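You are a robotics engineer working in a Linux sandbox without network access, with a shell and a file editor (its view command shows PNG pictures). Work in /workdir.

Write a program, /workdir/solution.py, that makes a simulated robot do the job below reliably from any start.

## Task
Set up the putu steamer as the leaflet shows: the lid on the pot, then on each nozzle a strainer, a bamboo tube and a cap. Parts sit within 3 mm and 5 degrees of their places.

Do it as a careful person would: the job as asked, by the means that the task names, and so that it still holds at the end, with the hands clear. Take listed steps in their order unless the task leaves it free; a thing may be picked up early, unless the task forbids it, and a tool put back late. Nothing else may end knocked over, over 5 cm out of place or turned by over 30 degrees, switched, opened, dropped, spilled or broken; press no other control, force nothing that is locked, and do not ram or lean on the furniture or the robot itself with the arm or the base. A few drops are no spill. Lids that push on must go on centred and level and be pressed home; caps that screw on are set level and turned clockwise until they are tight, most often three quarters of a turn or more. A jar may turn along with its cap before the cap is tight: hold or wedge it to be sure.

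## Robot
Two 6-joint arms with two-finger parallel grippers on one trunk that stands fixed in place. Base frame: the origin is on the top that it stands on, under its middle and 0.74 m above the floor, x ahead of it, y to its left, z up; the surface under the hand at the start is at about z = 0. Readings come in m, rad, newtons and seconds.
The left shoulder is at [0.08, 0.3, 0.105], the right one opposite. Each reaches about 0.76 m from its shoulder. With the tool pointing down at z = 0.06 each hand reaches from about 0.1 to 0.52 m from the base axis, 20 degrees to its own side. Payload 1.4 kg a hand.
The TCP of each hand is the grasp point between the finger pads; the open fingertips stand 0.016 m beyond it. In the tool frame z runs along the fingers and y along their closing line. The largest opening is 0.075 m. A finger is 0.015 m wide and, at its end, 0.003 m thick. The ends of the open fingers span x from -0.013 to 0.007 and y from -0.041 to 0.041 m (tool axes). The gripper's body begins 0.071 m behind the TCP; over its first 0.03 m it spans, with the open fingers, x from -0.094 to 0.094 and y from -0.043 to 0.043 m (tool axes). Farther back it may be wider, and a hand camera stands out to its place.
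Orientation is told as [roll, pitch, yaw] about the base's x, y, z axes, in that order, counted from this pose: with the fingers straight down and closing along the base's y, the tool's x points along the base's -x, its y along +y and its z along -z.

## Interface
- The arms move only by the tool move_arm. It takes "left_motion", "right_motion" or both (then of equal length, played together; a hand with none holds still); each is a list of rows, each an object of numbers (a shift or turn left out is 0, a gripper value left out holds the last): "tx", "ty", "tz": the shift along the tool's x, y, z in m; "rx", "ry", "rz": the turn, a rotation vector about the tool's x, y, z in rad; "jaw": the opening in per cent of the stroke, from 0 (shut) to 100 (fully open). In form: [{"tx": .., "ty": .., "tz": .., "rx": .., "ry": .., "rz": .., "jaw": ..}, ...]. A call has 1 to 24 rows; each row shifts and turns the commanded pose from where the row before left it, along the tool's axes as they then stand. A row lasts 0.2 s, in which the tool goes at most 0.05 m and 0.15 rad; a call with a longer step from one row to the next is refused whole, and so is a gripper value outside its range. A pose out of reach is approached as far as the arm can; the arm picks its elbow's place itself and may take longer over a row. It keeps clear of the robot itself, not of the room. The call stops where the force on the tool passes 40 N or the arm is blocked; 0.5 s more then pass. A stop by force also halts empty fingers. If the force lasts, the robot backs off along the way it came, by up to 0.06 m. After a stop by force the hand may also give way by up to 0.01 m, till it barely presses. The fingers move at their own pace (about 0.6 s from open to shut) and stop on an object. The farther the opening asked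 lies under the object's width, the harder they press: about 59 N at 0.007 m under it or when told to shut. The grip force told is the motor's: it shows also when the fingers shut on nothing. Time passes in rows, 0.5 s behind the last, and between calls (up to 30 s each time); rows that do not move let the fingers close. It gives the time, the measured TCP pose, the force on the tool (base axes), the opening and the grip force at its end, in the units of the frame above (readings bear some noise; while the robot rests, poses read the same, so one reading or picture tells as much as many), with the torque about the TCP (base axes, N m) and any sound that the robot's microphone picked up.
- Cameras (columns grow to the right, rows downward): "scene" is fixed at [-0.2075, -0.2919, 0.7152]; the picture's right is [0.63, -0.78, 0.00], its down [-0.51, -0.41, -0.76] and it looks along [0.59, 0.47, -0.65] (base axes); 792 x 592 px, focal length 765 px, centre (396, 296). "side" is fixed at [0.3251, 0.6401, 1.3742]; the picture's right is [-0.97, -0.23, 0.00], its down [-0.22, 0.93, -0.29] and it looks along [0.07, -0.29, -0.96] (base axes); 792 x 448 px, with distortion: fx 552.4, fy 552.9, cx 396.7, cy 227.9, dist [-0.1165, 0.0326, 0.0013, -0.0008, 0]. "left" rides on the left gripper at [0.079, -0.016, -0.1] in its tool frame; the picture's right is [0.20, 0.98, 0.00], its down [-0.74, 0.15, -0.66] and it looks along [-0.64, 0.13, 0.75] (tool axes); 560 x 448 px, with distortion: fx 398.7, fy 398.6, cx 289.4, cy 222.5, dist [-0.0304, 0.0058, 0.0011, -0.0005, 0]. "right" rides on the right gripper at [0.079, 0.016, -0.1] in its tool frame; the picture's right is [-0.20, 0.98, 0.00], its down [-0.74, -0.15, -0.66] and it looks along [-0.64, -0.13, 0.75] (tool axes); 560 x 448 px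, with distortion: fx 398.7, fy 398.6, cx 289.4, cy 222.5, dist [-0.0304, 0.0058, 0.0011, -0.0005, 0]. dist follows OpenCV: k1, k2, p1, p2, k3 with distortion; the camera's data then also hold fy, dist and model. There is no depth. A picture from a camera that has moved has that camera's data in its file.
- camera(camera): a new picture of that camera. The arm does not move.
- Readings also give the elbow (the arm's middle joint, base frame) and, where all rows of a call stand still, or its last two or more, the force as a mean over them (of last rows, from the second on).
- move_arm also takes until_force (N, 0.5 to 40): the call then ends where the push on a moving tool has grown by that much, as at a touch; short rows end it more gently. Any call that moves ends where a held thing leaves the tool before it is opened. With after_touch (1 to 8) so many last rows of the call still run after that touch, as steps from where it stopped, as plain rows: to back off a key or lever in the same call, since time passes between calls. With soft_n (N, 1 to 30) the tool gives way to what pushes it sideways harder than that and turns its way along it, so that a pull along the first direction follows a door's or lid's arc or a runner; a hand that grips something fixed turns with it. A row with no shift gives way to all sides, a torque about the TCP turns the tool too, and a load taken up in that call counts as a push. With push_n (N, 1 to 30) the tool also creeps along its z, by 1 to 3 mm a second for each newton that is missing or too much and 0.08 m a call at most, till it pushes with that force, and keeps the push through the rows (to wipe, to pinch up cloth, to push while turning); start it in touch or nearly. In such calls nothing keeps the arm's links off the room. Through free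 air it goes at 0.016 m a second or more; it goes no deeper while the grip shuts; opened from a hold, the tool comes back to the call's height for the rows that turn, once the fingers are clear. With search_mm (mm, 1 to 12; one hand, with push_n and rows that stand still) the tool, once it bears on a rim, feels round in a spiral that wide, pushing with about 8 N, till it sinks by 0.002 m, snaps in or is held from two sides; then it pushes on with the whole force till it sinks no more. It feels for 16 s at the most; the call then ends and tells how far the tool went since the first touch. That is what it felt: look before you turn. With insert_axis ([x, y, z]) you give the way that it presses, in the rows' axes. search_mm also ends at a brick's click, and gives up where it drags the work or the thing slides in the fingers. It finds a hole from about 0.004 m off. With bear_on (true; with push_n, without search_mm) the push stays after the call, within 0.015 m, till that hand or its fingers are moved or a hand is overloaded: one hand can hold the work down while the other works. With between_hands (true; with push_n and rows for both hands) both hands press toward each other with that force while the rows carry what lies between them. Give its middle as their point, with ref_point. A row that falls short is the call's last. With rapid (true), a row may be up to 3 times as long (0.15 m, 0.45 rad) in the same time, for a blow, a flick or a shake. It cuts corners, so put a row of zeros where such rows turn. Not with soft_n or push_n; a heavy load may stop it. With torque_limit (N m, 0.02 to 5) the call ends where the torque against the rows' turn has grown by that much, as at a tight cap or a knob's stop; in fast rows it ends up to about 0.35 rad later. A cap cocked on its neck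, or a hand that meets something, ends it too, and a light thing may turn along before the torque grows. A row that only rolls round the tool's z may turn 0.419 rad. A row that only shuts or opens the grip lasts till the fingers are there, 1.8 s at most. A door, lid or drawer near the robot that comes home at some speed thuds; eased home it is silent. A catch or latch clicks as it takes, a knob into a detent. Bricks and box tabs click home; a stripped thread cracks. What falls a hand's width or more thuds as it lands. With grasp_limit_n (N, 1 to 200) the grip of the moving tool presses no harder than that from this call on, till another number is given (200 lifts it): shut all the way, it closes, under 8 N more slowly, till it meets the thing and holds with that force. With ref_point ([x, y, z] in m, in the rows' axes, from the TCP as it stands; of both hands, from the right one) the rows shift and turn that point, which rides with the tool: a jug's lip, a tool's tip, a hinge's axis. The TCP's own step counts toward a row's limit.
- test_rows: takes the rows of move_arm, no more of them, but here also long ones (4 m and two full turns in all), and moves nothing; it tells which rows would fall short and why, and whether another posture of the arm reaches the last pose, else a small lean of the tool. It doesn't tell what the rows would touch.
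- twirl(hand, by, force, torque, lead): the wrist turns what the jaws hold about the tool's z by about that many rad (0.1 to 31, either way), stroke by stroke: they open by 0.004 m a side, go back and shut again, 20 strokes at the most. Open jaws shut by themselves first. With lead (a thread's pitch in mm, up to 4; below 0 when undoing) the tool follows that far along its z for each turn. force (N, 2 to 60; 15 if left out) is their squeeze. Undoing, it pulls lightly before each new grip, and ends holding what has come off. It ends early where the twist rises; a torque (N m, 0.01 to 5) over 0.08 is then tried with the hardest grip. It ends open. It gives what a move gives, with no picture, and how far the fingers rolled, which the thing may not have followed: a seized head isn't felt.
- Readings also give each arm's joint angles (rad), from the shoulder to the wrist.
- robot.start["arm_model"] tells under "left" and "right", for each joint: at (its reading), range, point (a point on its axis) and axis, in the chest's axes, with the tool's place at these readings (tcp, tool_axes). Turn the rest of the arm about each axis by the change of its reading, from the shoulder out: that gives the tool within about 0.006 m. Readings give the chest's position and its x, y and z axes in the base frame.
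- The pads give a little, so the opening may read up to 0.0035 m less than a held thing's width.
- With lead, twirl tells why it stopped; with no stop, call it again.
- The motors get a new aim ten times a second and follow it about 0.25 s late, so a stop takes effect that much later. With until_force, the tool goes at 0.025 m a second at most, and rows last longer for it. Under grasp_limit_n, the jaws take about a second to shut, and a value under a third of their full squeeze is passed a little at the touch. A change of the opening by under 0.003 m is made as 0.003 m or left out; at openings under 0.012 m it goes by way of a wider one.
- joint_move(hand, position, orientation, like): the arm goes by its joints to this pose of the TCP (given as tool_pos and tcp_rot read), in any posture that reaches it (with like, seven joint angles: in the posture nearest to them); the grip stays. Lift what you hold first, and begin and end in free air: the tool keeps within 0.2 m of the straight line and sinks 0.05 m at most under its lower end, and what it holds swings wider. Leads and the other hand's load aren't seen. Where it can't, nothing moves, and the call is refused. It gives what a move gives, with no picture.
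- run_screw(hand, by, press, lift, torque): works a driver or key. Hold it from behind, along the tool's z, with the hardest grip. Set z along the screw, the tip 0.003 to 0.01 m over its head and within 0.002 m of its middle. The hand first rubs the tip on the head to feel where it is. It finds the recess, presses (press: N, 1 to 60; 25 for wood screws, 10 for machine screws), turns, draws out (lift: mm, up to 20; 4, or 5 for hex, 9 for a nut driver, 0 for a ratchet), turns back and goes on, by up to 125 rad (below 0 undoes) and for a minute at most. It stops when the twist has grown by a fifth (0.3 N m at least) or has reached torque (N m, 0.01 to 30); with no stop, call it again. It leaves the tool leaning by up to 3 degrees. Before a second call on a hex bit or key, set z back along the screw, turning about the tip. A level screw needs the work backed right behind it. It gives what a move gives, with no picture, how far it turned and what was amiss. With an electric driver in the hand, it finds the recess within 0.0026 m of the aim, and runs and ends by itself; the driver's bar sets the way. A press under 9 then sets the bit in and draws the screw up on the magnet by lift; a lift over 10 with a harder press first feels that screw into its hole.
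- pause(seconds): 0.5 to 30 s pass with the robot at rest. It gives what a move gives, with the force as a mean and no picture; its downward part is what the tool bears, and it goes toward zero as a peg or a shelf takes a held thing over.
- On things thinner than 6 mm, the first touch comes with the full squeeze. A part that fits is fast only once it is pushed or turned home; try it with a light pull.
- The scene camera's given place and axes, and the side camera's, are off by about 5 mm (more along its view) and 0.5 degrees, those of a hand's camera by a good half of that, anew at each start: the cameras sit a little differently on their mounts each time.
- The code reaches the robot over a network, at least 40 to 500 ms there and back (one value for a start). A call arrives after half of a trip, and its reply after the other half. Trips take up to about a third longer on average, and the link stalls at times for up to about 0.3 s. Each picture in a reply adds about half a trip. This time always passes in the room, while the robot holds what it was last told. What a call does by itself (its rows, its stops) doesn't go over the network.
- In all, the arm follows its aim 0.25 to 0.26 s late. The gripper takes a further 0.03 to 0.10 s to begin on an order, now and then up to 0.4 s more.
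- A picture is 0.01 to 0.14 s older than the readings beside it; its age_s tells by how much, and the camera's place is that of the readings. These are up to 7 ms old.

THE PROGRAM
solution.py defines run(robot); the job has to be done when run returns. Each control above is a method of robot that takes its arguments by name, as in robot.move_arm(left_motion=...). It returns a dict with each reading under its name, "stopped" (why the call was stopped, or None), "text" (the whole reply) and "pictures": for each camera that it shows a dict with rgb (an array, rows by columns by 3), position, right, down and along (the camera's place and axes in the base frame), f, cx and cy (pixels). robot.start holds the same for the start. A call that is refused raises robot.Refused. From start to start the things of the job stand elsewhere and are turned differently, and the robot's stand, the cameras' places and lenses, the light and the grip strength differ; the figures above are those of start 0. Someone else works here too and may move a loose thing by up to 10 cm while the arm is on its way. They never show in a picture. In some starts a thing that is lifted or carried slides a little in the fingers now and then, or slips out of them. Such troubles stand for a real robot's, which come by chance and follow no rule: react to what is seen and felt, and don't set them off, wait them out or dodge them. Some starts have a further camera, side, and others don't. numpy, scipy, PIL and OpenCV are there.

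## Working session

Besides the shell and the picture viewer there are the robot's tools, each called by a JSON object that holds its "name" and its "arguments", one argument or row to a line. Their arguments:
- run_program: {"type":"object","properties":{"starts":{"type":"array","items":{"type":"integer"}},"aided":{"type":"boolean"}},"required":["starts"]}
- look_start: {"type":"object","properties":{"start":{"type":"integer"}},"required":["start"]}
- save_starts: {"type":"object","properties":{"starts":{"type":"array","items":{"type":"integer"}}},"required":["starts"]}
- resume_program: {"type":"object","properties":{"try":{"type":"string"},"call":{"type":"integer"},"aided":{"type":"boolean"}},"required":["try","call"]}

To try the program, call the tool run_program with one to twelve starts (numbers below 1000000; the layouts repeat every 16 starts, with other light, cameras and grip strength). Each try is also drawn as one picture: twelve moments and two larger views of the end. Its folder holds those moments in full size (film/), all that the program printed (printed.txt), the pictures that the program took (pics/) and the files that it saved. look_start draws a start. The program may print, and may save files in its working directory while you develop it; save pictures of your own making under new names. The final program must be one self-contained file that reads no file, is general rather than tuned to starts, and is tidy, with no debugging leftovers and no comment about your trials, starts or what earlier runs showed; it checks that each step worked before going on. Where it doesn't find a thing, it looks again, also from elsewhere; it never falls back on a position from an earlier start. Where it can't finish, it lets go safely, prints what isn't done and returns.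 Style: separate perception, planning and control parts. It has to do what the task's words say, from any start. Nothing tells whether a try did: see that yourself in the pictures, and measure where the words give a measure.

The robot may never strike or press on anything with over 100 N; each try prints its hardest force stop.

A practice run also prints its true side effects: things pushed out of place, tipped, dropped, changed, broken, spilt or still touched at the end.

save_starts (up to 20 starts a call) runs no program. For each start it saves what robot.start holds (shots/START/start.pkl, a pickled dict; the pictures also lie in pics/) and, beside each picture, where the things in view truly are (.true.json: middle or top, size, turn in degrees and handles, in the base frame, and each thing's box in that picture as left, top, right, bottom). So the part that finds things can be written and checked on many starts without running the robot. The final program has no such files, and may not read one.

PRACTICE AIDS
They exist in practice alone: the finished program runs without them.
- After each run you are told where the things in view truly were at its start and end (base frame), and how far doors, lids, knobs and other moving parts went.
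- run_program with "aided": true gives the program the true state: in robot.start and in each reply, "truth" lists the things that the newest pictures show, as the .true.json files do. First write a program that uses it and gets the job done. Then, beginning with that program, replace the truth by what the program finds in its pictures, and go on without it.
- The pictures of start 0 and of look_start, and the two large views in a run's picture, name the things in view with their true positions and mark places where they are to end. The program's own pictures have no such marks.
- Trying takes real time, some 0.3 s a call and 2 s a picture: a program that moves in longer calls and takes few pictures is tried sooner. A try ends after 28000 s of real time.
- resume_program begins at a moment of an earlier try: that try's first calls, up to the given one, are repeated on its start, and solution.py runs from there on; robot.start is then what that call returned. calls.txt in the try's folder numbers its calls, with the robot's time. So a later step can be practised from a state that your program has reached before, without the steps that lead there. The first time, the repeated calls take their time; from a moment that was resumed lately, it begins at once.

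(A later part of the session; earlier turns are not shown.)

```bash
cd /workdir/dev; cat src/i_hand.py src/f_world.py src/g_wsight.py
```

```text
# ======================================================================================================
# Control
# ======================================================================================================

class Hand:
    """Moves one arm and its gripper. The joints are soft, so the arm is told to go beyond where it is to be."""

    COMPLIANCE = np.array([0.013, 0.013, 0.013, 0.09, 0.09, 0.09])
    ROW_SHIFT, ROW_TURN, ROWS = 0.045, 0.135, 21

    def __init__(self, robot, world, arm):
        self.robot, self.arm, self.planner = robot, arm, Planner(world, arm)
        self.told = None
        self.trim = np.zeros(6)
        self.handle = self.taken_from = None

    def grips(self):
        """Whether the fingers are as far apart as the handle is wide that they were closed on."""
        return abs(self.arm.opening + 1.5 * MM - self.handle.width) < 3.5 * MM

    def call(self, control, **arguments):
        """Makes a call that moves this arm. Returns why it stopped early, if it did."""
        arm = self.arm
        try:
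            reply = getattr(self.robot, control)(**arguments)
        except self.robot.Refused as refusal:
            raise Trouble(f"the {arm.side} arm refused a move: {refusal}") from refusal
        arm.note(read_pose(reply, arm.side))
        arm.opening = reply[arm.side + "_finger_gap"]
        short = "out of reach" in reply["text"]
        astray = self.told is not None and self.lag() > (10 if short else 45) * MM
        if reply["stopped"] or short or astray:
            self.told = None
        return reply["stopped"] or (f"the {arm.side} arm hasn't got to where it was sent" if astray else None)

    def lag(self):
        """How far the tool is from where it should have come to."""
        tools = self.arm.model.tool(np.array([self.told, self.order(self.arm.joints)]) - self.trim)
        return np.linalg.norm(tools[0, :3, 3] - tools[1, :3, 3])

    def order(self, joints):
        """What to tell the joints so that they come to these readings."""
        model = self.arm.model
        return joints + self.trim + self.COMPLIANCE * (model.torques(joints, 0) - model.torques(joints, self.arm.load))

    def anchor(self):
        """Tells the arm its pose outright, so that later rows start from a known command."""
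        self.told, self.trim = None, np.zeros(6)
        model = self.arm.model
        told = np.clip(self.order(self.arm.joints), model.LOW + 0.01, model.HIGH - 0.01)
        tool = model.tool(told)
        angles = Rotation.from_matrix(tool[:3, :3] @ TOOL_DOWN).as_euler("xyz")
        self.call("joint_move", hand=self.arm.side, position=tool[:3, 3].tolist(), orientation=angles.tolist(),
                  like=np.insert(told, 2, 0).tolist())
        self.told = told

    def play(self, postures, pace=1.0, opening=None, **options):
        """Moves evenly through some postures, starting and ending gently. Returns why it stopped early, if it did."""
        model = self.arm.model
        if np.isnan(postures).any() or model.leeway(np.array(postures)[-1]) < -0.05:
            raise Trouble(f"a pose is out of the {self.arm.side} arm's reach")
        known = self.told is not None
        corners = np.vstack([self.told if known else self.order(self.arm.joints), self.order(np.array(postures))])
        path = np.vstack([np.linspace(a, b, 12, endpoint=False) for a, b in zip(corners, corners[1:])] + [corners[-1]])
        tools = model.tool(path)
        sizes = np.linalg.norm(step_between(tools[:-1], tools[1:]).reshape(-1, 2, 3), axis=-1)
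        length = np.r_[0, np.cumsum((sizes / [self.ROW_TURN, self.ROW_SHIFT]).max(axis=1) + 1e-9)]
        calls = int(length[-1] / pace * np.pi / 2 / (self.ROWS - 2)) + 1
        count = int(length[-1] / pace * np.pi / 2 / calls) + 2
        for call in range(calls):
            marks = (call + (1 - np.cos(np.linspace(0, np.pi, count + 1))) / 2) / calls * length[-1]
            told = np.array([np.interp(marks, length, angles) for angles in path.T]).T
            tools = model.tool(told)
            rows = [dict(zip(("rx", "ry", "rz", "tx", "ty", "tz"), step.tolist()))
                    for step in step_between(tools[:-1], tools[1:])]
            if opening is not None:
                rows[0]["jaw"] = 100 * opening / FULL_OPENING
            self.told = told[-1]
            stopped = self.call("move_arm", **{self.arm.side + "_motion": rows + [{}] * 2}, **options)
            known = known and self.told is not None
            if not known:
                self.told = None
            if stopped:
                return stopped
        return None

    def move(self, postures, pace=1.0, **options):
        stopped = self.play(postures, pace, **options)
        if stopped:
            raise Trouble(stopped)
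        if self.arm.load and not self.grips():
            raise Trouble(f"the {self.arm.side} hand has lost what it held")

    def travel(self, goal, opening=None):
        """Goes to a posture by a clear way."""
        if np.isnan(goal).any():
            raise Trouble(f"a pose is out of the {self.arm.side} arm's reach")
        if self.told is None:
            self.anchor()
        if opening is not None and opening < self.arm.opening:
            self.set_opening(opening)
        postures, roomy = self.planner.route(goal, max(self.arm.opening, opening or 0))
        self.trim = np.zeros(6)
        self.move(postures[1:], 0.3 if not roomy else 0.5 if self.arm.load else 0.9, opening=opening)

    def straight(self, tool):
        """Postures along the straight way to a pose of the tool."""
        return self.arm.solve(blend(self.arm.tool(), tool, [0.25, 0.5, 0.75, 1]))

    def settle(self, tool, tolerance=0.8 * MM):
        """Goes to a pose that is close by, and makes up for what the joints' friction leaves. Returns what
        distance is left."""
        goal = self.arm.solve(tool)
        self.move(self.straight(tool), 0.3)
        for _ in range(4):
            miss = tool[:3, 3] - self.arm.tool()[:3, 3]
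            if np.linalg.norm(miss * [1, 1, 0.6]) < tolerance:
                break
            self.trim = self.trim + 0.7 * np.clip(goal - self.arm.joints, -0.03, 0.03)
            self.move([goal], 0.3)
        return np.linalg.norm(tool[:3, 3] - self.arm.tool()[:3, 3])

    def wiggle(self, tool, reach):
        """Circles level about a pose, outwards and back, so that a part on a rim finds its way in."""
        shares = np.linspace(0, 1, 25)[1:]
        radii = reach * np.minimum(1, 4 * np.minimum(shares, 1 - shares))
        offsets = radii[:, None] * carry(standing([0, 0, 0], 4 * np.pi * shares), [1, 0, 0])
        self.move(self.arm.solve(shifted(tool, offsets)), 0.12)

    def set_opening(self, opening, **options):
        rows = [{"jaw": 100 * opening / FULL_OPENING}]
        self.call("move_arm", **{self.arm.side + "_motion": rows}, **options)


# ======================================================================================================
# Perception: what is known of the arms, the cameras and the things
# ======================================================================================================

def spreads(tilt, yaw, flat, height):
    """The spread of a step [turn, shift], from degrees and mm."""
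    return np.array([tilt * DEG, tilt * DEG, yaw * DEG, flat * MM, flat * MM, height * MM])


class Belief:
    """A Kalman filter over small corrections, which are handed out in blocks."""

    def __init__(self):
        self.mean, self.covariance = np.zeros(0), np.zeros((0, 0))

    def add(self, spread):
        block = slice(len(self.mean), len(self.mean) + len(spread))
        self.mean, self.covariance = np.pad(self.mean, (0, len(spread))), np.pad(self.covariance, (0, len(spread)))
        self.fade(block, 0, spread)
        return block

    def fade(self, block, keep, spread):
        """Keeps a share of a block's values and adds new doubt to them."""
        keep = np.broadcast_to(keep, len(spread))
        self.mean[block] *= keep
        self.covariance[block] *= keep[:, None]
        self.covariance[:, block] *= keep
        self.covariance[block, block] += np.diag(np.square(spread))

    def linear(self, function, state):
        values = function(state + 1e-6 * np.eye(len(state) + 1, len(state), -1))
        return values[0], (values[1:] - values[0]).T / 1e-6

    def predict(self, frame_of):
        """A pose that depends on the state, and the covariance of a step from it."""
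        frame = frame_of(self.mean)
        slope = self.linear(lambda states: step_between(frame, frame_of(states)), self.mean)[1]
        return frame, slope @ self.covariance @ slope.T + 1e-12 * np.eye(6)

    def observe(self, miss_of, information, gate=np.inf):
        """Takes in that a function of the state is zero, unless that is too unlikely. Tells whether it did."""
        sizes, directions = np.linalg.eigh(information)
        root = np.sqrt(np.maximum(sizes, 0))[:, None] * directions.T
        state = self.mean
        for _ in range(2):
            miss, slope = (root @ value for value in self.linear(miss_of, state))
            miss = miss + slope @ (self.mean - state)
            weight = np.linalg.inv(slope @ self.covariance @ slope.T + np.eye(len(miss)))
            gain = self.covariance @ slope.T @ weight
            state = self.mean - gain @ miss
        self.surprise = miss @ weight @ miss
        if self.surprise > gate:
            return False
        self.mean = state
        self.covariance = self.covariance - gain @ slope @ self.covariance
        self.covariance = (self.covariance + self.covariance.T) / 2
        return True


class Arm:
    """One arm's readings, and how its true posture differs from them: by offsets of the joints, their
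    sag under load, their play, the footing of the arm and the seat of its camera."""

    PLAY = DEG * np.array([0.15, 0.07, 0.07, 0.1, 0.12, 0.15])
    SAG = DEG * np.array([0, 0.15, 0.2, 0.4, 0.4, 0.4])

    def __init__(self, side, belief, start):
        self.side, self.belief, self.model = side, belief, ArmModel(side)
        self.offsets = belief.add(np.full(6, 2 * DEG))
        self.sag = belief.add(self.SAG + 1e-6)
        self.play = belief.add(self.PLAY)
        self.footing = belief.add(spreads(0.4, 0.4, 2.5, 2))
        self.seat = belief.add(spreads(0.35, 0.35, 3.2, 3.2))
        self.fingers_seen = False
        self.load = 0.0
        self.opening = start[side + "_finger_gap"]
        self.joints = self.model.solve(read_pose(start, side))
        self.parked = self.joints  # where it waits while the other arm works
        self.mount = inverse(read_pose(start, side)) @ reported_pose(start["pictures"][side])

    def note(self, reading):
        """Takes in a new reading of the tool's pose."""
        joints = self.model.solve(reading)
        if np.isnan(joints).any():
            return
        moved = np.abs(joints - self.joints)
        keep = np.exp(-moved / 0.02 - moved.sum() / 0.3)
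        self.belief.fade(self.play, keep, self.PLAY * np.sqrt(1 - keep ** 2))
        self.belief.fade(self.offsets, 1, 0.03 * DEG * np.sqrt(moved))
        self.joints = joints

    def errors(self, joints, state):
        sag = (self.SAG + state[..., self.sag]) * self.model.torques(joints, self.load)
        return state[..., self.offsets] + state[..., self.play] + sag

    def root(self, state):
        foot = self.model.origin * [1, 1, 0]
        return pose(foot) @ nudge(state[..., self.footing]) @ pose(-foot)

    def tool(self, joints=None, state=None):
        """The tool's true pose at these readings of the joints, or at the last ones."""
        joints = self.joints if joints is None else joints
        state = self.belief.mean if state is None else state
        return self.root(state) @ self.model.tool(joints + self.errors(joints, state))

    def frame(self, state=None):
        return self.tool(state=state)

    def lens(self, state=None):
        """The camera's pose in the tool's frame."""
        return self.mount @ nudge((self.belief.mean if state is None else state)[..., self.seat])

    def solve(self, tool):
        """The readings of the joints at which the tool truly has one or many poses."""
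        state = self.belief.mean
        joints = true = self.model.solve(inverse(self.root(state)) @ tool)
        for _ in range(2):
            joints = true - self.errors(joints, state)
        return joints

    def outline(self, joints, opening):
        state = self.belief.mean
        centres, radii = self.model.outline(joints + self.errors(joints, state), opening)
        return carry(self.root(state), centres), radii

    def beads(self, joints):
        return Beads(np.column_stack(self.outline(joints, self.opening)))


def read_pose(reply, side):
    return pose(reply[side + "_tool_pos"], Rotation.from_euler("xyz", reply[side + "_tcp_rot"]).as_matrix() @ TOOL_DOWN)


class Thing:
    """One part: its pose in the room, or in the frame of the arm or the thing that carries it."""

    def __init__(self, part, belief, frame, spread, block=None):
        self.part, self.belief = part, belief
        self.block = block or belief.add(spread)
        self.confirmed = False
        self.misses = 0
        self.seat = None
        self.put(frame, spread)

    def put(self, frame, spread, carrier=None):
        """Starts afresh from a pose in the room; the spread counts about the part's middle, in level axes."""
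        level = pose(carry(frame, self.part.middle))
        self.anchor = inverse(carrier.frame()) @ level if carrier else level
        self.attitude, self.carrier = inverse(level) @ frame, carrier
        self.belief.fade(self.block, 0, spread)

    def local(self, state=None):
        return self.anchor @ nudge((self.belief.mean if state is None else state)[..., self.block]) @ self.attitude

    def frame(self, state=None):
        return self.carrier.frame(state) @ self.local(state) if self.carrier else self.local(state)

    @property
    def position(self):
        """The place under the part's middle on which it rests."""
        frame = self.frame()
        return carry(frame, self.part.middle) - [0, 0, self.part.depth(frame)]

    @property
    def fallen(self):
        return self.part.waist is not None and lean_of(self.frame()) > 35 * DEG

    @property
    def handle(self):
        return self.part.waist if self.fallen else self.part.handle

    @contextlib.contextmanager
    def imagined(self, frame):
        """Lets a loose thing have another pose for a while."""
        anchor = self.anchor
        self.anchor = frame @ inverse(self.local()) @ anchor
        try:
            yield
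        finally:
            self.anchor = anchor

    def loosen(self, tilt, yaw, flat, height):
        """Allows for a move by about so many degrees and mm."""
        spins = self.part.round and not self.fallen
        self.belief.fade(self.block, 1, spreads(tilt, 0 if spins else yaw, flat, height))

    def level(self, height):
        """Takes in that the thing stands upright at a height on what carries it."""
        def miss(states):
            local = self.local(states)
            return local[..., 2, [0, 1, 3]] - [0, 0, height]

        self.belief.observe(miss, np.diag(1 / np.square([0.15 * DEG, 0.15 * DEG, 0.3 * MM])))


class World:
    """The arms, the fixed cameras, the parts that have been found and the leaflet."""

    def __init__(self, start):
        self.belief = Belief()
        self.arms = {side: Arm(side, self.belief, start) for side in ("left", "right")}
        self.fixed = {name: (reported_pose(data), self.belief.add(spreads(0.7, 0.7, 7, 14)))
                      for name, data in start["pictures"].items() if name not in self.arms}
        self.scratch = self.belief.add(np.zeros(6))
        self.things = []
        self.footprints = [arm.model.origin for arm in self.arms.values()]
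        self.leaflet = None

    def camera(self, name, state=None):
        state = self.belief.mean if state is None else state
        if name in self.arms:
            return self.arms[name].tool(state=state) @ self.arms[name].lens(state)
        reported, block = self.fixed[name]
        return reported @ nudge(state[..., block])

    def bears(self, thing):
        """Whether anything sits on or over a thing."""
        return any(other.seat and thing in other.seat.near for other in self.things)

    def held(self, arm):
        return next((thing for thing in self.things if thing.carrier is arm), None)

    def of(self, part):
        return [thing for thing in self.things if thing.part is part]

    def loose(self, part):
        return [thing for thing in self.of(part) if not thing.carrier]

    def forget(self, thing):
        """Drops a thing, and all that it carries."""
        self.things = [other for other in self.things if other is not thing]
        for other in [other for other in self.things if other.carrier is thing]:
            self.forget(other)

    @contextlib.contextmanager
    def built_up(self, thing):
        """Lets there be nothing for a while but the finished steamer and one loose thing."""
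        things, lid = self.things, self.of(LID)[0]
        towers = [Thing(part, self.belief, lid.frame() @ pose(MM * np.array([x, y, height])), np.zeros(6), self.scratch)
                  for x, y in NOZZLES for part, height in ((TUBE, 11), (CAP, 83))]
        for tower in towers:
            tower.confirmed = True
        self.things = [*self.of(POT), lid, *towers, thing]
        try:
            yield
        finally:
            self.things = things

    def bodies(self, without=()):
        """The things and the leaflet, as pairs of a shape and its pose."""
        pairs = [(thing.part, thing.frame()) for thing in self.things if thing not in without]
        return pairs + ([] if self.leaflet is None or LEAFLET in without else [(LEAFLET, self.leaflet)])


def rank(thing):
    return PARTS.index(thing.part)


class Sight:
    """Takes pictures and keeps the world up to date with them."""

    def __init__(self, robot, world):
        self.robot, self.world = robot, world
        self.palettes = {name: Palette() for name in robot.start["pictures"]}
        self.leaflet_merit = 0.0
        self.upset = False
        self.promise = np.zeros(len(SEARCH_GRID))
        self.suspect([0.4, 0.1, 0], 0.3)

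    def suspect(self, place, reach):
        """Marks the table around a place as worth searching."""
        self.promise += np.exp(-0.5 * (np.linalg.norm(SEARCH_GRID - place, axis=1) / reach) ** 2) / reach ** 2

    def look(self, name, reply=None):
        """Takes in a camera's picture, a new one unless a reply is given. Returns a verdict on each thing."""
        world, arm = self.world, self.world.arms.get(name)
        reply = reply or self.robot.camera(camera=name)
        picture = Picture(reply["pictures"][name])
        if arm:
            arm.note(picture.reported @ inverse(arm.mount))
        view = View(world, name, picture, self.palettes[name])
        if arm and not arm.fingers_seen and arm.opening > FULL_OPENING - 1 * MM:
            view.measure_seat()
        if not arm and self.leaflet_merit < 0.7:
            frame, merit = view.find_leaflet()
            if merit > max(self.leaflet_merit, 0.5):
                world.leaflet, self.leaflet_merit = frame, merit
        hints = [thing for thing in world.things if self.upset and not thing.confirmed]
        verdicts = {thing: self.update(view, thing) for thing in sorted(world.things, key=rank)
                    if thing not in hints and not (thing.part is POT and world.bears(thing))}
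        for part in PARTS:
            if not self.knows_all(part):
                view.discover(part, self.perches(part), [0.0, *part.falls] if self.upset else [0.0])
            verdicts.update({thing: self.update(view, thing) for thing in world.of(part) if thing in hints})
            self.weed(part, view)
        ground = carry(inverse(view.camera()), SEARCH_GRID)
        self.promise *= 1 - (0.7 if arm else 0.2) * view.share("table", ground[:, None], view.hider())[0] * (
            np.linalg.norm(ground, axis=1) < (0.5 if arm else 2))
        return verdicts

    def look_round(self):
        """Looks through all fixed cameras."""
        for name in self.world.fixed:
            self.look(name)

    def perches(self, part):
        """Where a part may be; once something has fallen, that isn't on the table alone."""
        if self.upset and part is LID:
            return [ON_TABLE, *ASKEW]
        return [ON_TABLE, ON_LID] if self.upset and any(lid.seat for lid in self.world.of(LID)) else [ON_TABLE]

    def update(self, view, thing):
        """Follows a thing; where it doesn't fit, it may have been pushed a little or have slid in the fingers."""
        verdict = view.follow(thing)
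        held = view.arm and thing.carrier is view.arm
        for scale in (1, 2.5) if held else (1,):
            if view.arm and (verdict == "missed" or held and verdict == "gone"):
                self.world.belief.fade(view.arm.offsets, 1, np.full(6, 0.1 * DEG))
                raised_up = thing.carrier or thing.position[2] > 5 * MM
                thing.loosen(*scale * np.array((7, 20, 5, 5) if raised_up else (0, 20, 8, 0)))
                verdict = view.follow(thing)
        if verdict == "seen" and (view.arm or not thing.carrier):
            thing.misses = 0
        elif verdict in ("missed", "gone"):
            thing.misses += 1
            if not thing.carrier and (verdict == "gone" or thing.misses > 3):
                self.lose(thing)
        return verdict

    def lose(self, thing):
        self.suspect(thing.position * [1, 1, 0], 0.1)
        self.world.forget(thing)

    def lose_fallen(self, thing):
        """Takes in that a thing has fallen: it may lie any way up, and may have pushed others."""
        self.lose(thing)
        self.upset = True
        for other in self.world.things:
            if not other.carrier and other.part is not POT:
                other.loosen(0, 5, 4, 0)

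    def knows_all(self, part):
        sure = [thing for thing in self.world.of(part) if thing.carrier or thing.confirmed and not thing.misses]
        return len(sure) >= part.count

    def weed(self, part, view):
        """Drops the sightings of a kind of part that are ruled out by surer ones."""
        sure = [thing for thing in self.world.of(part) if thing.carrier or thing.confirmed and thing in view.fits]
        for thing in self.world.loose(part):
            if thing not in sure and (len(sure) >= part.count or not thing.confirmed and self.knows_all(part)):
                self.world.forget(thing)
```

```bash
cd /workdir/dev; cat src/g_view.py; cat hook.py; cat rep.py; cat build.sh
```

```text
# ======================================================================================================
# Perception: finding and following the things in a picture
# ======================================================================================================

COLOURS = {  # log(red / green) and log(blue / green), counted from those of the table top
    "table": ((0.02, 0), (-0.15, -0.05)),
    "grey": ((0.31, 0.03), (0.37, -0.12), (0.47, -0.02)),
    "bamboo": ((0.36, -0.55), (0.37, -0.75), (0.4, -1.0), (0.3, -1.3)),
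    "brass": ((0.54, -0.68), (0.58, -0.95), (0.6, -1.25)),
    "wood": ((0.66, -0.22), (0.75, -0.36), (0.87, -0.62))}
LIKENESS = {"bamboo": {"brass": 0.5}, "brass": {"bamboo": 0.5}}
GROUND = np.stack(np.meshgrid(np.arange(-0.1, 0.95, 4 * MM), np.arange(-0.6, 0.85, 4 * MM), [0.0]), -1).reshape(-1, 3)
GROUND = GROUND[np.hypot(GROUND[:, 0] - 0.06, np.abs(GROUND[:, 1]) - 0.3) < 0.85]
SEARCH_GRID = GROUND[(np.rint(GROUND[:, :2] / (4 * MM)) % 8 == 0).all(axis=1) & (GROUND[:, 0] > 0.05)] + [0, 0, 0.01]
WORK_AREA = SEARCH_GRID[np.linalg.norm(SEARCH_GRID - [0.35, 0.2, 0], axis=1) < 0.33]

Perch = collections.namedtuple("Perch", "level tilt height")  # a height to rest at; the spreads in degrees and mm
ON_TABLE, ON_LID, ASKEW = Perch(0.0, 0.1, 0.3), Perch(0.082, 7, 5), (Perch(0.01, 9, 15), Perch(0.06, 7, 10))


class Palette:
    """Sorts one camera's pixels by colour, taking the table top as the measure of its colour cast."""

    def __init__(self):
        self.samples = np.tile([-0.34, -0.07], (5, 1))

    def sort(self, picture, bare):
        """The index of each pixel's colour; `bare` are pixels that should show the table top."""
        levels = np.log(picture.smooth + 4)
        hues = levels[..., ::2] - levels[..., 1:2]
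        shown = hues[bare[:, 1].astype(int), bare[:, 0].astype(int)]
        self.samples = np.vstack([self.samples, shown[shown[:, 0] < -0.16]])[-2000:]
        some = self.samples[::len(self.samples) // 300 + 1]
        crowded = some[(cdist(some, self.samples) < 0.06).sum(axis=1).argmax()]
        table = np.median(self.samples[np.linalg.norm(self.samples - crowded, axis=1) < 0.08], axis=0)
        hues = hues - table.astype(np.float32)
        gaps = [np.minimum.reduce([(hues[..., 0] - a) ** 2 + (hues[..., 1] - b) ** 2 for a, b in shades])
                for shades in COLOURS.values()]
        return np.argmin(gaps, axis=0)


def patch_points(part, frames):
    """Points that a camera sees inside and just outside the coloured patch of a part at these poses in its frame."""
    angles = DEG * np.array([0, 35, 65, 82, 90, 98, 115, 145, 180, -145, -115, -98, -90, -82, -65, -35])
    low, high = part.patch
    eye = inverse(frames)[..., :3, 3]
    rise = np.clip(-2 * np.cos(angles), -0.5, 0.5) * np.sign(eye[..., 2:] - (low + high) / 2)
    around = angles + bearing(eye)[..., None]

    def ring(radius, span):
        return carry(frames, np.stack([radius * np.cos(around), radius * np.sin(around),
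                                       (low + high) / 2 + span * rise], axis=-1))

    inside = [ring(0.8 * part.radius, 0.95 * (high - low)), ring(0.4 * part.radius, 0.5 * (high - low))]
    sideways = 1 - np.abs(unit(eye)[..., 2:])
    return np.concatenate(inside, axis=-2), ring(1.05 * part.radius + 5 * MM, high - low + 16 * MM * sideways ** 2)


class View:
    """One picture set in the world, which it updates."""

    def __init__(self, world, name, picture, palette):
        self.world, self.name, self.picture = world, name, picture
        self.arm = world.arms.get(name)
        self.fits = {}
        self.robot = [(Beads(STAND_BEADS), np.eye(4), 8 * MM)]
        for arm in world.arms.values():
            if arm is not self.arm:
                self.robot.append((arm.beads(arm.joints), np.eye(4), 12 * MM))
        ground = carry(inverse(self.camera()), WORK_AREA)
        pixels = picture.project(ground)
        self.classes = palette.sort(picture, pixels[picture.contains(pixels) & ~self.hider()(ground)])

    def camera(self, state=None):
        return self.world.camera(self.name, state)

    def covers(self, without):
        """All that may be in the way of the camera: shapes, their poses and their margins."""
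        covers = self.robot + [(shape, frame, 1.5 * MM if isinstance(shape, Part) else 10 * MM)
                               for shape, frame in self.world.bodies(without)]
        if self.arm:
            shapes = self.arm.model.fingers(self.arm.opening) + [PALM]
            covers += [(shape, self.arm.tool(), 1 * MM) for shape in shapes]
        return covers

    def hider(self, without=(), around=None, reach=0.0):
        """A test for which points in the camera's frame are covered; it is quicker near a given place."""
        camera = self.camera()
        covers = [(shape, inverse(frame) @ camera, margin) for shape, frame, margin in self.covers(without)]
        if around is not None:
            covers = [(shape, lens, margin) for shape, lens, margin in covers
                      if shape.hides(carry(lens, around[None]), lens[:3, 3], margin + reach)[0]]

        def hidden(points):
            near = points.reshape(-1, 3) - 4 * MM * unit(points.reshape(-1, 3))
            found = np.zeros(len(near), bool)
            for shape, lens, margin in covers:
                found |= shape.hides(carry(lens, near), lens[:3, 3], margin)
            return found.reshape(points.shape[:-1])
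        return hidden

    def shows(self, colour, points):
        """How like a colour the pixels of some points in the camera's frame are, from 0 to 1."""
        alike = {colour: 1.0, **LIKENESS.get(colour, {})}
        pixels = np.rint(self.picture.project(points)).astype(int)
        rows, columns = pixels[..., 1].clip(0, self.picture.height - 1), pixels[..., 0].clip(0, self.picture.width - 1)
        return np.array([alike.get(name, 0.0) for name in COLOURS])[self.classes[rows, columns]]

    def share(self, colour, points, hidden=None):
        """For each group of points, the share that is in view and the share of these that shows a colour."""
        seen = self.picture.contains(self.picture.project(points))
        if hidden:
            seen = seen & ~hidden(points)
        return seen.mean(axis=-1), (seen * self.shows(colour, points)).sum(axis=-1) / (seen.sum(axis=-1) + 0.1)

    def brightness(self, points):
        return sample(self.picture.smooth[..., 1], self.picture.project(points).reshape(-1, points.shape[-2], 2))

    # --- following known things ---

    def expect(self, thing):
        """A thing's pose in the camera's frame, its covariance, and how far off it may be at the most."""
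        expected, doubt = self.world.belief.predict(lambda states: inverse(self.camera(states)) @ thing.frame(states))
        return expected, doubt, 3 * np.sqrt(np.linalg.eigvalsh(doubt[3:, 3:])[-1])

    def bears_out(self, part, fit, hidden):
        """Whether edges and colour both speak for a part's fit."""
        self.last = fit
        in_view, coloured = self.share(part.colour, patch_points(part, fit.frame)[0], hidden)
        return (fit.support > part.support and fit.count >= 20 and in_view > 0.25
                and coloured > np.clip(1.6 - 2 * fit.support, 0.15, 0.55))

    def follow(self, thing):
        """Looks for a thing where it should be. Tells whether it is "seen", "gone", "missed" or "hidden"."""
        part = thing.part
        expected, doubt, scatter = self.expect(thing)
        middle = carry(expected, part.middle)
        twins = [np.linalg.norm(other.position - thing.position) for other in self.world.of(part) if other is not thing]
        if (middle[2] < 0.02 or not self.picture.contains(self.picture.project(middle), -150)
                or scatter > max(0.7 * min(twins, default=1.0), part.radius)):
            return "hidden"
        hidden = self.hider([thing], middle, np.hypot(part.radius, part.height / 2) + scatter)
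        in_view, coloured = self.share(part.colour, patch_points(part, expected)[0], hidden)
        outline_tells = not self.arm and thing.confirmed and not thing.carrier
        if in_view < 0.15 and not outline_tells:
            return "hidden"
        fit = Tracker(self.picture, part, hidden).fit(expected, doubt)
        sure = thing.confirmed or fit.support > part.support + 0.1
        if self.bears_out(part, fit, hidden) and sure and self.take(thing, fit):
            return "seen"
        if (outline_tells and fit.count >= 60 and fit.support < 0.2
                or in_view > 0.5 and coloured < 0.15 and scatter < 1.2 * part.radius):
            return "gone"
        return "missed" if in_view > 0.75 and middle[2] < 0.45 else "hidden"

    def take(self, thing, fit):
        """Lets a fit correct the thing's pose and the camera's, once a hand's camera has seen the thing."""
        def miss(states):
            return step_between(fit.frame, inverse(self.camera(states)) @ thing.frame(states))

        if self.arm or thing.confirmed:
            information = fit.information / (1 + fit.count / 150)
            if not any(self.world.belief.observe(miss, trust * information, gate=40) for trust in (1, 0.15)):
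                return False
            if not thing.confirmed:
                self.world.footprints.append(thing.position)
            thing.confirmed = True
        if self.arm and not thing.seat and self.other_side_up(thing, fit):
            thing.put(thing.frame() @ thing.part.overturn, spreads(0.5, 0.01, 1, 0.5), thing.carrier)
        self.fits[thing] = fit
        return True

    def other_side_up(self, thing, fit):
        """Whether a clear view of a thing's upper face belies what was taken for its top, the face with the holes."""
        part, lean = thing.part, lean_of(thing.frame())
        if not len(part.spots) or abs(np.sin(lean)) > 0.3:
            return False
        frame = fit.frame @ part.overturn if thing.fallen else fit.frame
        face, hidden = carry(frame, part.spots), self.hider([thing])
        clear = (part.radius * self.picture.focal[0] / face[0, 2] > 23 and self.share(part.colour, face, hidden)[0] > 0.8
                 and unit(inverse(frame)[:3, 3] - part.spots[0])[2] > 0.45)
        return clear and thing.fallen == bool(Tracker(self.picture, part, hidden).match_spots(frame))

    def measure_seat(self):
        """Finds out from the open fingers how the hand's camera really sits."""
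        def tool(states):
            return inverse(self.arm.lens(states))

        fingers = Wire(FINGER_EDGES * [1, self.arm.model.sign, 1])
        fit = Tracker(self.picture, fingers, lambda points: np.zeros(len(points), bool)).fit(
            *self.world.belief.predict(tool))
        if fit.support > 0.75:
            doubt = inverse(fit.information + 1e-6 * np.eye(6)) + np.diag(np.square(spreads(0.2, 0.2, 0.4, 0.4)))
            self.arm.fingers_seen = self.world.belief.observe(lambda states: step_between(fit.frame, tool(states)),
                                                              inverse(doubt), gate=40)

    # --- finding new things ---

    def candidates(self, part, level, lean, unseen):
        """Poses with a lean, at a height, in which the part covers a patch of its colour and outline in the
        picture; each with a score, the best first."""
        world, camera = self.world, self.camera()
        lens, hidden = inverse(camera), self.hider(unseen)
        yaws = [0.0] if abs(np.sin(lean)) < 0.1 else DEG * np.arange(0, 360, 20)
        attitudes = part.resting([0, 0, 0], turn_about(2, yaws) @ turn_about(1, lean))
        height = carry(attitudes[0], [0, 0, part.patch.mean()])[2]
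        feet = GROUND[::1 if part.radius < 0.05 else 3] + [0, 0, level]
        if level and part is not LID:
            feet = feet[np.linalg.norm(feet - world.of(POT)[0].position, axis=1) < np.hypot(LID.radius, level)]
        tops = carry(lens, feet + [0, 0, height])
        keep = camera[2, 3] - level - height > 0.3 * np.linalg.norm(tops, axis=1)
        keep &= self.picture.contains(self.picture.project(tops)) & (self.shows(part.colour, tops) > 0)
        feet = feet[keep][~hidden(tops[keep])]
        if world.leaflet is not None:
            feet = feet[LEAFLET.distance(carry(inverse(world.leaflet), feet + [0, 0, height])) > 0.5 * part.radius]
        feet = feet[::len(feet) * len(yaws) // 20000 + 1]
        frames = shifted(attitudes, feet[:, None]).reshape(-1, 4, 4)
        inside, outside = patch_points(part, lens @ frames)
        rough = self.share(part.colour, inside)[1] - 0.6 * self.share(part.colour, outside)[1]
        order = [index for index in np.argsort(-rough)[:600] if rough[index] > 0.42]
        frames, inside, outside = frames[order], inside[order], outside[order]
        in_view, coloured = self.share(part.colour, inside, hidden)
        around, spilt = self.share(part.colour, outside, hidden)
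        ground = self.share("table", outside, hidden)[1] + (level > 0) * self.share("grey", outside, hidden)[1]
        scores = (coloured - spilt + 0.1 * in_view) * (in_view > 0.6) * (around > 0.5) * (ground > 0.35)
        middles, found = carry(frames, part.middle), []
        for index in np.argsort(-scores):
            alike = [other for other in found if flat_distance(middles[index], middles[other]) < 1.6 * part.radius]
            if scores[index] > 0.62 and (not alike or len(alike) == 1 and frames[index, :3, 2] @ frames[alike[0], :3, 2] < 0.3):
                found.append(index)
        return [(scores[index], frames[index]) for index in found[:(part.count + 2) * min(len(yaws), 2)]]

    def knob_agrees(self, part, frame, hidden):
        """Tells the lid from the pot: the middle of the disc is in view, and dark on the lid alone."""
        if part not in (LID, POT):
            return True
        middle = carry(frame, np.vstack([circle(radius, 12) for radius in (0.008, 0.016, 0.024)]) + [0, 0, part.patch[1]])
        plate = self.brightness(carry(frame, circle(0.04, 24) + [0, 0, part.patch[1]]))
        dark = self.brightness(middle).min() / (np.median(plate) + 1)
        return self.share("grey", middle, hidden)[0] > 0.9 and (dark < 0.6) == (part is LID)

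    def sightings(self, part, perch, lean, unseen):
        """Where the picture shows a part with a lean on a perch: how well it fits, the pose and the fit."""
        for score, frame in self.candidates(part, perch.level, lean, unseen):
            slack = 3 + 5 * np.linalg.norm(frame[:3, 3] - self.camera()[:3, 3]) + 40 * part.radius
            yaw = 28 if not part.round else 0.01 + 12 * abs(np.sin(lean))
            spread = spreads(perch.tilt + abs(np.sin(2 * lean)), yaw, slack, perch.height)
            guess = Thing(part, self.world.belief, frame, spread, self.world.scratch)
            expected, doubt, scatter = self.expect(guess)
            if any(other not in unseen for other in self.rivals(guess, scatter)):
                continue
            hidden = self.hider(unseen, carry(expected, part.middle), np.hypot(part.radius, part.height / 2) + scatter)
            fit = Tracker(self.picture, part, hidden).fit(expected, doubt)
            if (fit.support > part.support + 0.1 and self.bears_out(part, fit, hidden)
                    and self.knob_agrees(part, fit.frame, hidden)):
                turned = yaw_of(self.camera() @ fit.frame @ inverse(frame))
                frame = part.resting(guess.position, turn_about(2, turned) @ frame[:3, :3])
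                spread[2:5] = spreads(0, min(yaw, 5), 50 if self.arm else 2 * slack, 0)[2:5]
                yield fit.merit + 0.5 * score - perch.level, frame, spread, scatter, fit

    def rivals(self, thing, scatter):
        """The known things of a kind that are so close to one as to be the same."""
        part = thing.part
        return [other for other in self.world.of(part) if np.linalg.norm(
            carry(other.frame(), part.middle) - carry(thing.frame(), part.middle)) < max(part.radius, part.height / 2) + scatter / 2]

    def discover(self, part, perches, leans):
        """Adds the things of a kind that the picture shows and that aren't known yet."""
        world = self.world
        unseen = [thing for thing in world.things if thing not in self.fits and not thing.carrier]
        found = [sighting for perch in perches for lean in leans for sighting in self.sightings(part, perch, lean, unseen)]
        for _, frame, spread, scatter, fit in sorted(found, key=lambda sighting: -sighting[0]):
            rivals = self.rivals(Thing(part, world.belief, frame, spread, world.scratch), scatter)
            middle = carry(fit.frame, part.middle)
            if any(other not in unseen for other in rivals) or any(
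                    other.part is part and part.hides(carry(inverse(seen.frame), 1.5 * middle[None]), inverse(seen.frame)[:3, 3])[0]
                    for other, seen in self.fits.items()):
                continue
            if not self.arm and any(other.confirmed and not other.misses for other in rivals):
                for other in rivals:
                    other.misses += 1
                continue
            thing = Thing(part, world.belief, frame, spread)
            if self.take(thing, fit):
                world.things = [other for other in world.things if other not in rivals] + [thing]

    # --- the leaflet ---

    def leaflet_scores(self, frames):
        """How well the leaflet's face at these poses covers print, with the table top before it."""
        corners = MM * LEAFLET_FACE
        shares = np.array(list(itertools.product(np.linspace(0.03, 0.97, 7), (0.04, 0.35, 0.65, 0.95))))
        face = corners[0] + shares @ [corners[1] - corners[0], corners[3] - corners[0]]
        front = np.linspace(corners[0], corners[1], 9) + [0, -0.02, 0]
        frames = inverse(self.camera()) @ frames
        face, front = carry(frames, face), carry(frames, front)
        in_view, bare = self.share("table", face)
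        edges = cv2.blur(np.minimum(np.linalg.norm(self.picture.directions, axis=2), 0.3), (9, 9)) / 0.3
        printed = sample(edges, self.picture.project(face)).sum(axis=1) / (in_view * face.shape[1] + 6)
        facing = carry(inverse(frames), np.zeros(3)) @ np.cross(corners[1] - corners[0], corners[3] - corners[0]) > 0
        return (printed - 2 * bare + 0.5 * self.share("table", front)[1]) * facing * (in_view > 0.3)

    def find_leaflet(self):
        """The leaflet's pose and how well the picture bears it out; it stands facing the work."""
        places = np.array(list(itertools.product(np.arange(0.2, 0.95, 0.025), np.arange(-0.7, 0.8, 0.025), [0])))
        inward = np.arctan2(0.15 - places[:, 1], 0.3 - places[:, 0]) + np.pi / 2
        frames = standing(places, inward + np.arange(-60, 61, 10)[:, None] * DEG).reshape(-1, 4, 4)
        frames = frames[np.argsort(-self.leaflet_scores(frames))[:40]]
        for size in (1.0, 0.5):
            steps = size * np.array(list(itertools.product((-0.02, 0, 0.02), (-0.012, 0, 0.012), (-0.08, 0, 0.08))))
            frames = (frames[:, None] @ standing(steps * [1, 1, 0], steps[:, 2])).reshape(-1, 4, 4)
            frames = frames[np.argsort(-self.leaflet_scores(frames))[:40]]
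        best, lens = Fit(np.eye(4)), inverse(self.camera())
        doubt = np.diag(np.square([0.7 * DEG, 0.7 * DEG, 2.5 * DEG, 25 * MM, 12 * MM, 6 * MM]))
        tracker = Tracker(self.picture, LEAFLET_EDGES, self.hider([LEAFLET]))
        for frame in frames[::13]:
            fit = tracker.fit(lens @ frame, doubt)
            best = fit if fit.merit > best.merit else best
        found = self.camera() @ best.frame
        return standing(found[:3, 3] * [1, 1, 0], yaw_of(found)), best.merit


# ---------------- development hook ----------------
import pickle as _pk, io as _io, time as _tm, traceback as _tb, os as _os
_CONST={n:globals()[n] for n in ('POT','LID','STRAINER','TUBE','CAP','LEAFLET')}
class _P(_pk.Pickler):
    def persistent_id(s,o):
        if isinstance(o,type) and globals().get(o.__name__) is o and o.__module__==World.__module__: return o.__name__
        for n,v in _CONST.items():
            if o is v: return n
def _dumps(o):
    b=_io.BytesIO(); _P(b).dump(o); return b.getvalue()
_NOSIDE=False
_L={'f':None,'n':0,'t':0,'truth':[],'calls':0}
def _log(*a): print(*a,file=_L['f'],flush=True)
_NAME={'putu pot':POT,'nozzle lid':LID,'brass strainer':STRAINER,'bamboo tube':TUBE,'wooden cap':CAP}
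def _v(x,k=1e3,n=1): return '['+' '.join(f'{a*k:.{n}f}' for a in np.ravel(x))+']'
class _R:
    def __init__(s,r):
        s.r=r; s.start=r.start; s.Refused=r.Refused
        if _NOSIDE: s.start=dict(r.start,pictures={k:v for k,v in r.start['pictures'].items() if k!='side'})
    def __getattr__(s,name):
        def f(**k):
            _L['calls']+=1; r=getattr(s.r,name)(**k)
            if 'time_s' in r: _L['t']=r['time_s']
            if name=='camera': _L['truth']=r.get('truth',[])
            _L['reply']=r
            return r
        return f
def _err(th):
    c=carry(th.frame(),th.part.middle); T=[t for t in _L['truth'] if _NAME.get(t['name']) is th.part]
    if not T: return ''
    t=min(T,key=lambda t:np.linalg.norm(c-t['centre'])); return _v(c-t['centre'],n=0)+(f"t{t['tilt']:.0f}" if t.get('tilt') else '')
_look=Sight.look
def _look2(s,name,reply=None):
    if reply is None: reply=s.robot.camera(camera=name)
    else: _L['truth']=s.robot.start.get('truth',[])
    data=reply['pictures'][name]
    _L['n']+=1; _L['v']=[]; t0=_tm.process_time()
    open(f"looks/{_L['n']:03d}.pkl",'wb').write(_dumps(dict(name=name,data=data,world=s.world,palettes=s.palettes,truth=_L['truth'],merit=s.leaflet_merit,sight={k:v for k,v in s.__dict__.items() if k!='robot'})))
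    old=list(s.world.things); r=_look(s,name,reply)
    _log(f"  #{_L['n']} {name} c{_L['calls']} {_tm.process_time()-t0:.1f}s",*[f'{a}{_err(th) if r.get(th)=="seen" else ""}' for th,a in _L['v']],*[f'NEW:{th.part.name[:3]}{_v(th.position,1,2)}{"L%.0f"%(lean_of(th.frame())/DEG) if lean_of(th.frame())>.05 else ""}{_err(th)}' for th in s.world.things if th not in old],*[f'DEL:{th.part.name[:3]}{_v(th.position,1,2)}' for th in old if th not in s.world.things])
    return r
Sight.look=_look2
_follow=View.follow
def _follow2(s,th):
    s.last=None; s.world.belief.surprise=-1; r=_follow(s,th); f=s.last
    if f is not None and (r!='hidden' or s.arm and f.count>20) or r=='gone':
        _L['v'].append((th,f"{th.part.name[:3]}{'*' if isinstance(th.carrier,Arm) else ''}:{'' if r=='seen' else r.upper()}"+(f"{f.support:.2f}"+(f"s{f.spots}" if f.spots else '')+(f"x{s.world.belief.surprise:.0f}" if s.world.belief.surprise>15 else '') if f else '')))
    return r
View.follow=_follow2
_call=Hand.call
_DROP={}
_D={'th':None,'n':0,'rng':None}
def _drop(s,control,k):
    th=s.planner.world.held(s.arm); key=s.arm.side+'_motion'
    if not th or not s.arm.load or control!='move_arm' or not _DROP.get(th.part.name) or th.fallen: return None
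    if _D['th'] is not th: _D.update(th=th,n=int(_D['rng'].integers(8,42)))
    rows=k[key]
    if _D['n']>=len(rows): _D['n']-=len(rows); return None
    i=_D['n']; rows=[dict(r) for r in rows[:i+3]]+[{}]; rows[i]['jaw']=min(100,100*(s.arm.opening+.008)/.075); _DROP[th.part.name]-=1; _D['th']=None
    _call(s,control,**{key:rows[:24]}); _call(s,control,**{key:[{'jaw':0}]}); s.told=None; _log('INJECTED DROP',th.part.name)
    return 'the held thing left the tool (test)'
def _call2(s,control,**k):
    r=_drop(s,control,k) or _call(s,control,**k); a=s.arm; rows=k.get(a.side+'_motion',[]); rp=_L['reply']
    e='' if s.told is None else _v((a.model.tool(s.order(a.joints)-s.trim)-a.model.tool(s.told-s.trim))[:3,3])
    T=a.tool(); _log(f"    c{_L['calls']} {_L['t']:.0f}s {a.side[0]} {control[0]}{len(rows)} at{_v(T[:3,3],n=1)} t{np.degrees(np.arctan2(-T[2,0],-T[2,2])):.0f} err{e} F{_v(rp[a.side+'_wrist_force'],1,0)} gap{a.opening*1e3:.1f}",r or '')
    return r
Hand.call=_call2
_miss=Seat.miss
def _miss2(s,th):
    r=_miss(s,th)
    if not th.seat and np.linalg.norm(r[0])<.03: _log(f'      miss {_v((inverse(standing(s.frame()[:3,3]))@th.frame())[:3,3])} lean {r[2]/DEG:.1f}')
    return r
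Seat.miss=_miss2
def _wrap(cls,name):
    f=getattr(cls,name)
    def g(s,*a,**k):
        _log(f"{name}",*[f'{x.part.name}{_v(x.position,1,3)}' for x in a if isinstance(x,Thing)],*[x.name for x in a if isinstance(x,Part)],*[f'seat{x.nozzle}' for x in a if isinstance(x,Seat)],*[f'spot{_v(x.place,1,2)}L{x.lean/DEG:.0f}' for x in a if isinstance(x,Spot)],f"(cpu {_tm.process_time()-_L['t0']:.0f})")
        return f(s,*a,**k)
    setattr(cls,name,g)
for _n,_f in list(Job.__dict__.items()):
    if callable(_f) and _n not in ('__init__','placed','next_step','check','watch','do','grips','direct_plan','survey','switch_to','step','audit','undone','onward_plan','handy_places','carry_out','bring','let_go','forget_failures','awkward_things','relay_plan','trying_at') and not isinstance(_f,staticmethod): _wrap(Job,_n)
_init=Trouble.__init__
def _init2(s,*a): _init(s,*a); _log('TROUBLE',*a)
Trouble.__init__=_init2
_run=run
def run(robot):
    _os.makedirs('looks',exist_ok=True); _L.update(f=open('log.txt','w'),n=0,calls=0,t0=_tm.process_time())
    _D['rng']=np.random.default_rng(int(robot.start['pictures']['scene']['rgb'].sum()))
    try: _run(_R(robot))
    except BaseException: _log(_tb.format_exc()); raise
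import sys,glob,re
for d in sorted(glob.glob(f'/workdir/runs/{sys.argv[1]}_*'),key=lambda d:int(d.split('start')[1])):
    L=open(d+'/log.txt').read().split('\n'); P=open(d+'/printed.txt').read()
    t=[l for l in L if l.startswith('    c')]
    print('==',d.split('/')[-1],'placed',sum(l.startswith('release') for l in L),P.strip().split('\n')[-1][:80],'|',t[-1].split()[:2] if t else '','looks',sum(l.startswith('  #') for l in L))
    last=''
    for i,l in enumerate(L):
        if re.match(r'(take|put|release|fill|rest|lay|rake|begin|inspect)',l): last=l.split('(')[0]
        if l.startswith('TROUBLE') or 'Error' in l or re.search(r'\*:(MISSED|GONE|HIDDEN)',l): print('   ',i+1,last,'|',l[:170] if not l.startswith('  #') else l.split()[0]+' '+re.search(r'\S+\*:\S+',l).group(0))
#!/bin/bash
cd /workdir/dev
cat src/*.py > ../solution.py
[ "$1" = final ] || cat hook.py >> ../solution.py
for a in "$@"; do
[ "$a" = noside ] && sed -i "s/^_NOSIDE=False/_NOSIDE=True/" ../solution.py
[[ "$a" == drop=* ]] && sed -i "s/^_DROP={}/_DROP=dict(${a#drop=})/" ../solution.py
done
python -c "import ast;ast.parse(open('../solution.py').read())"
```

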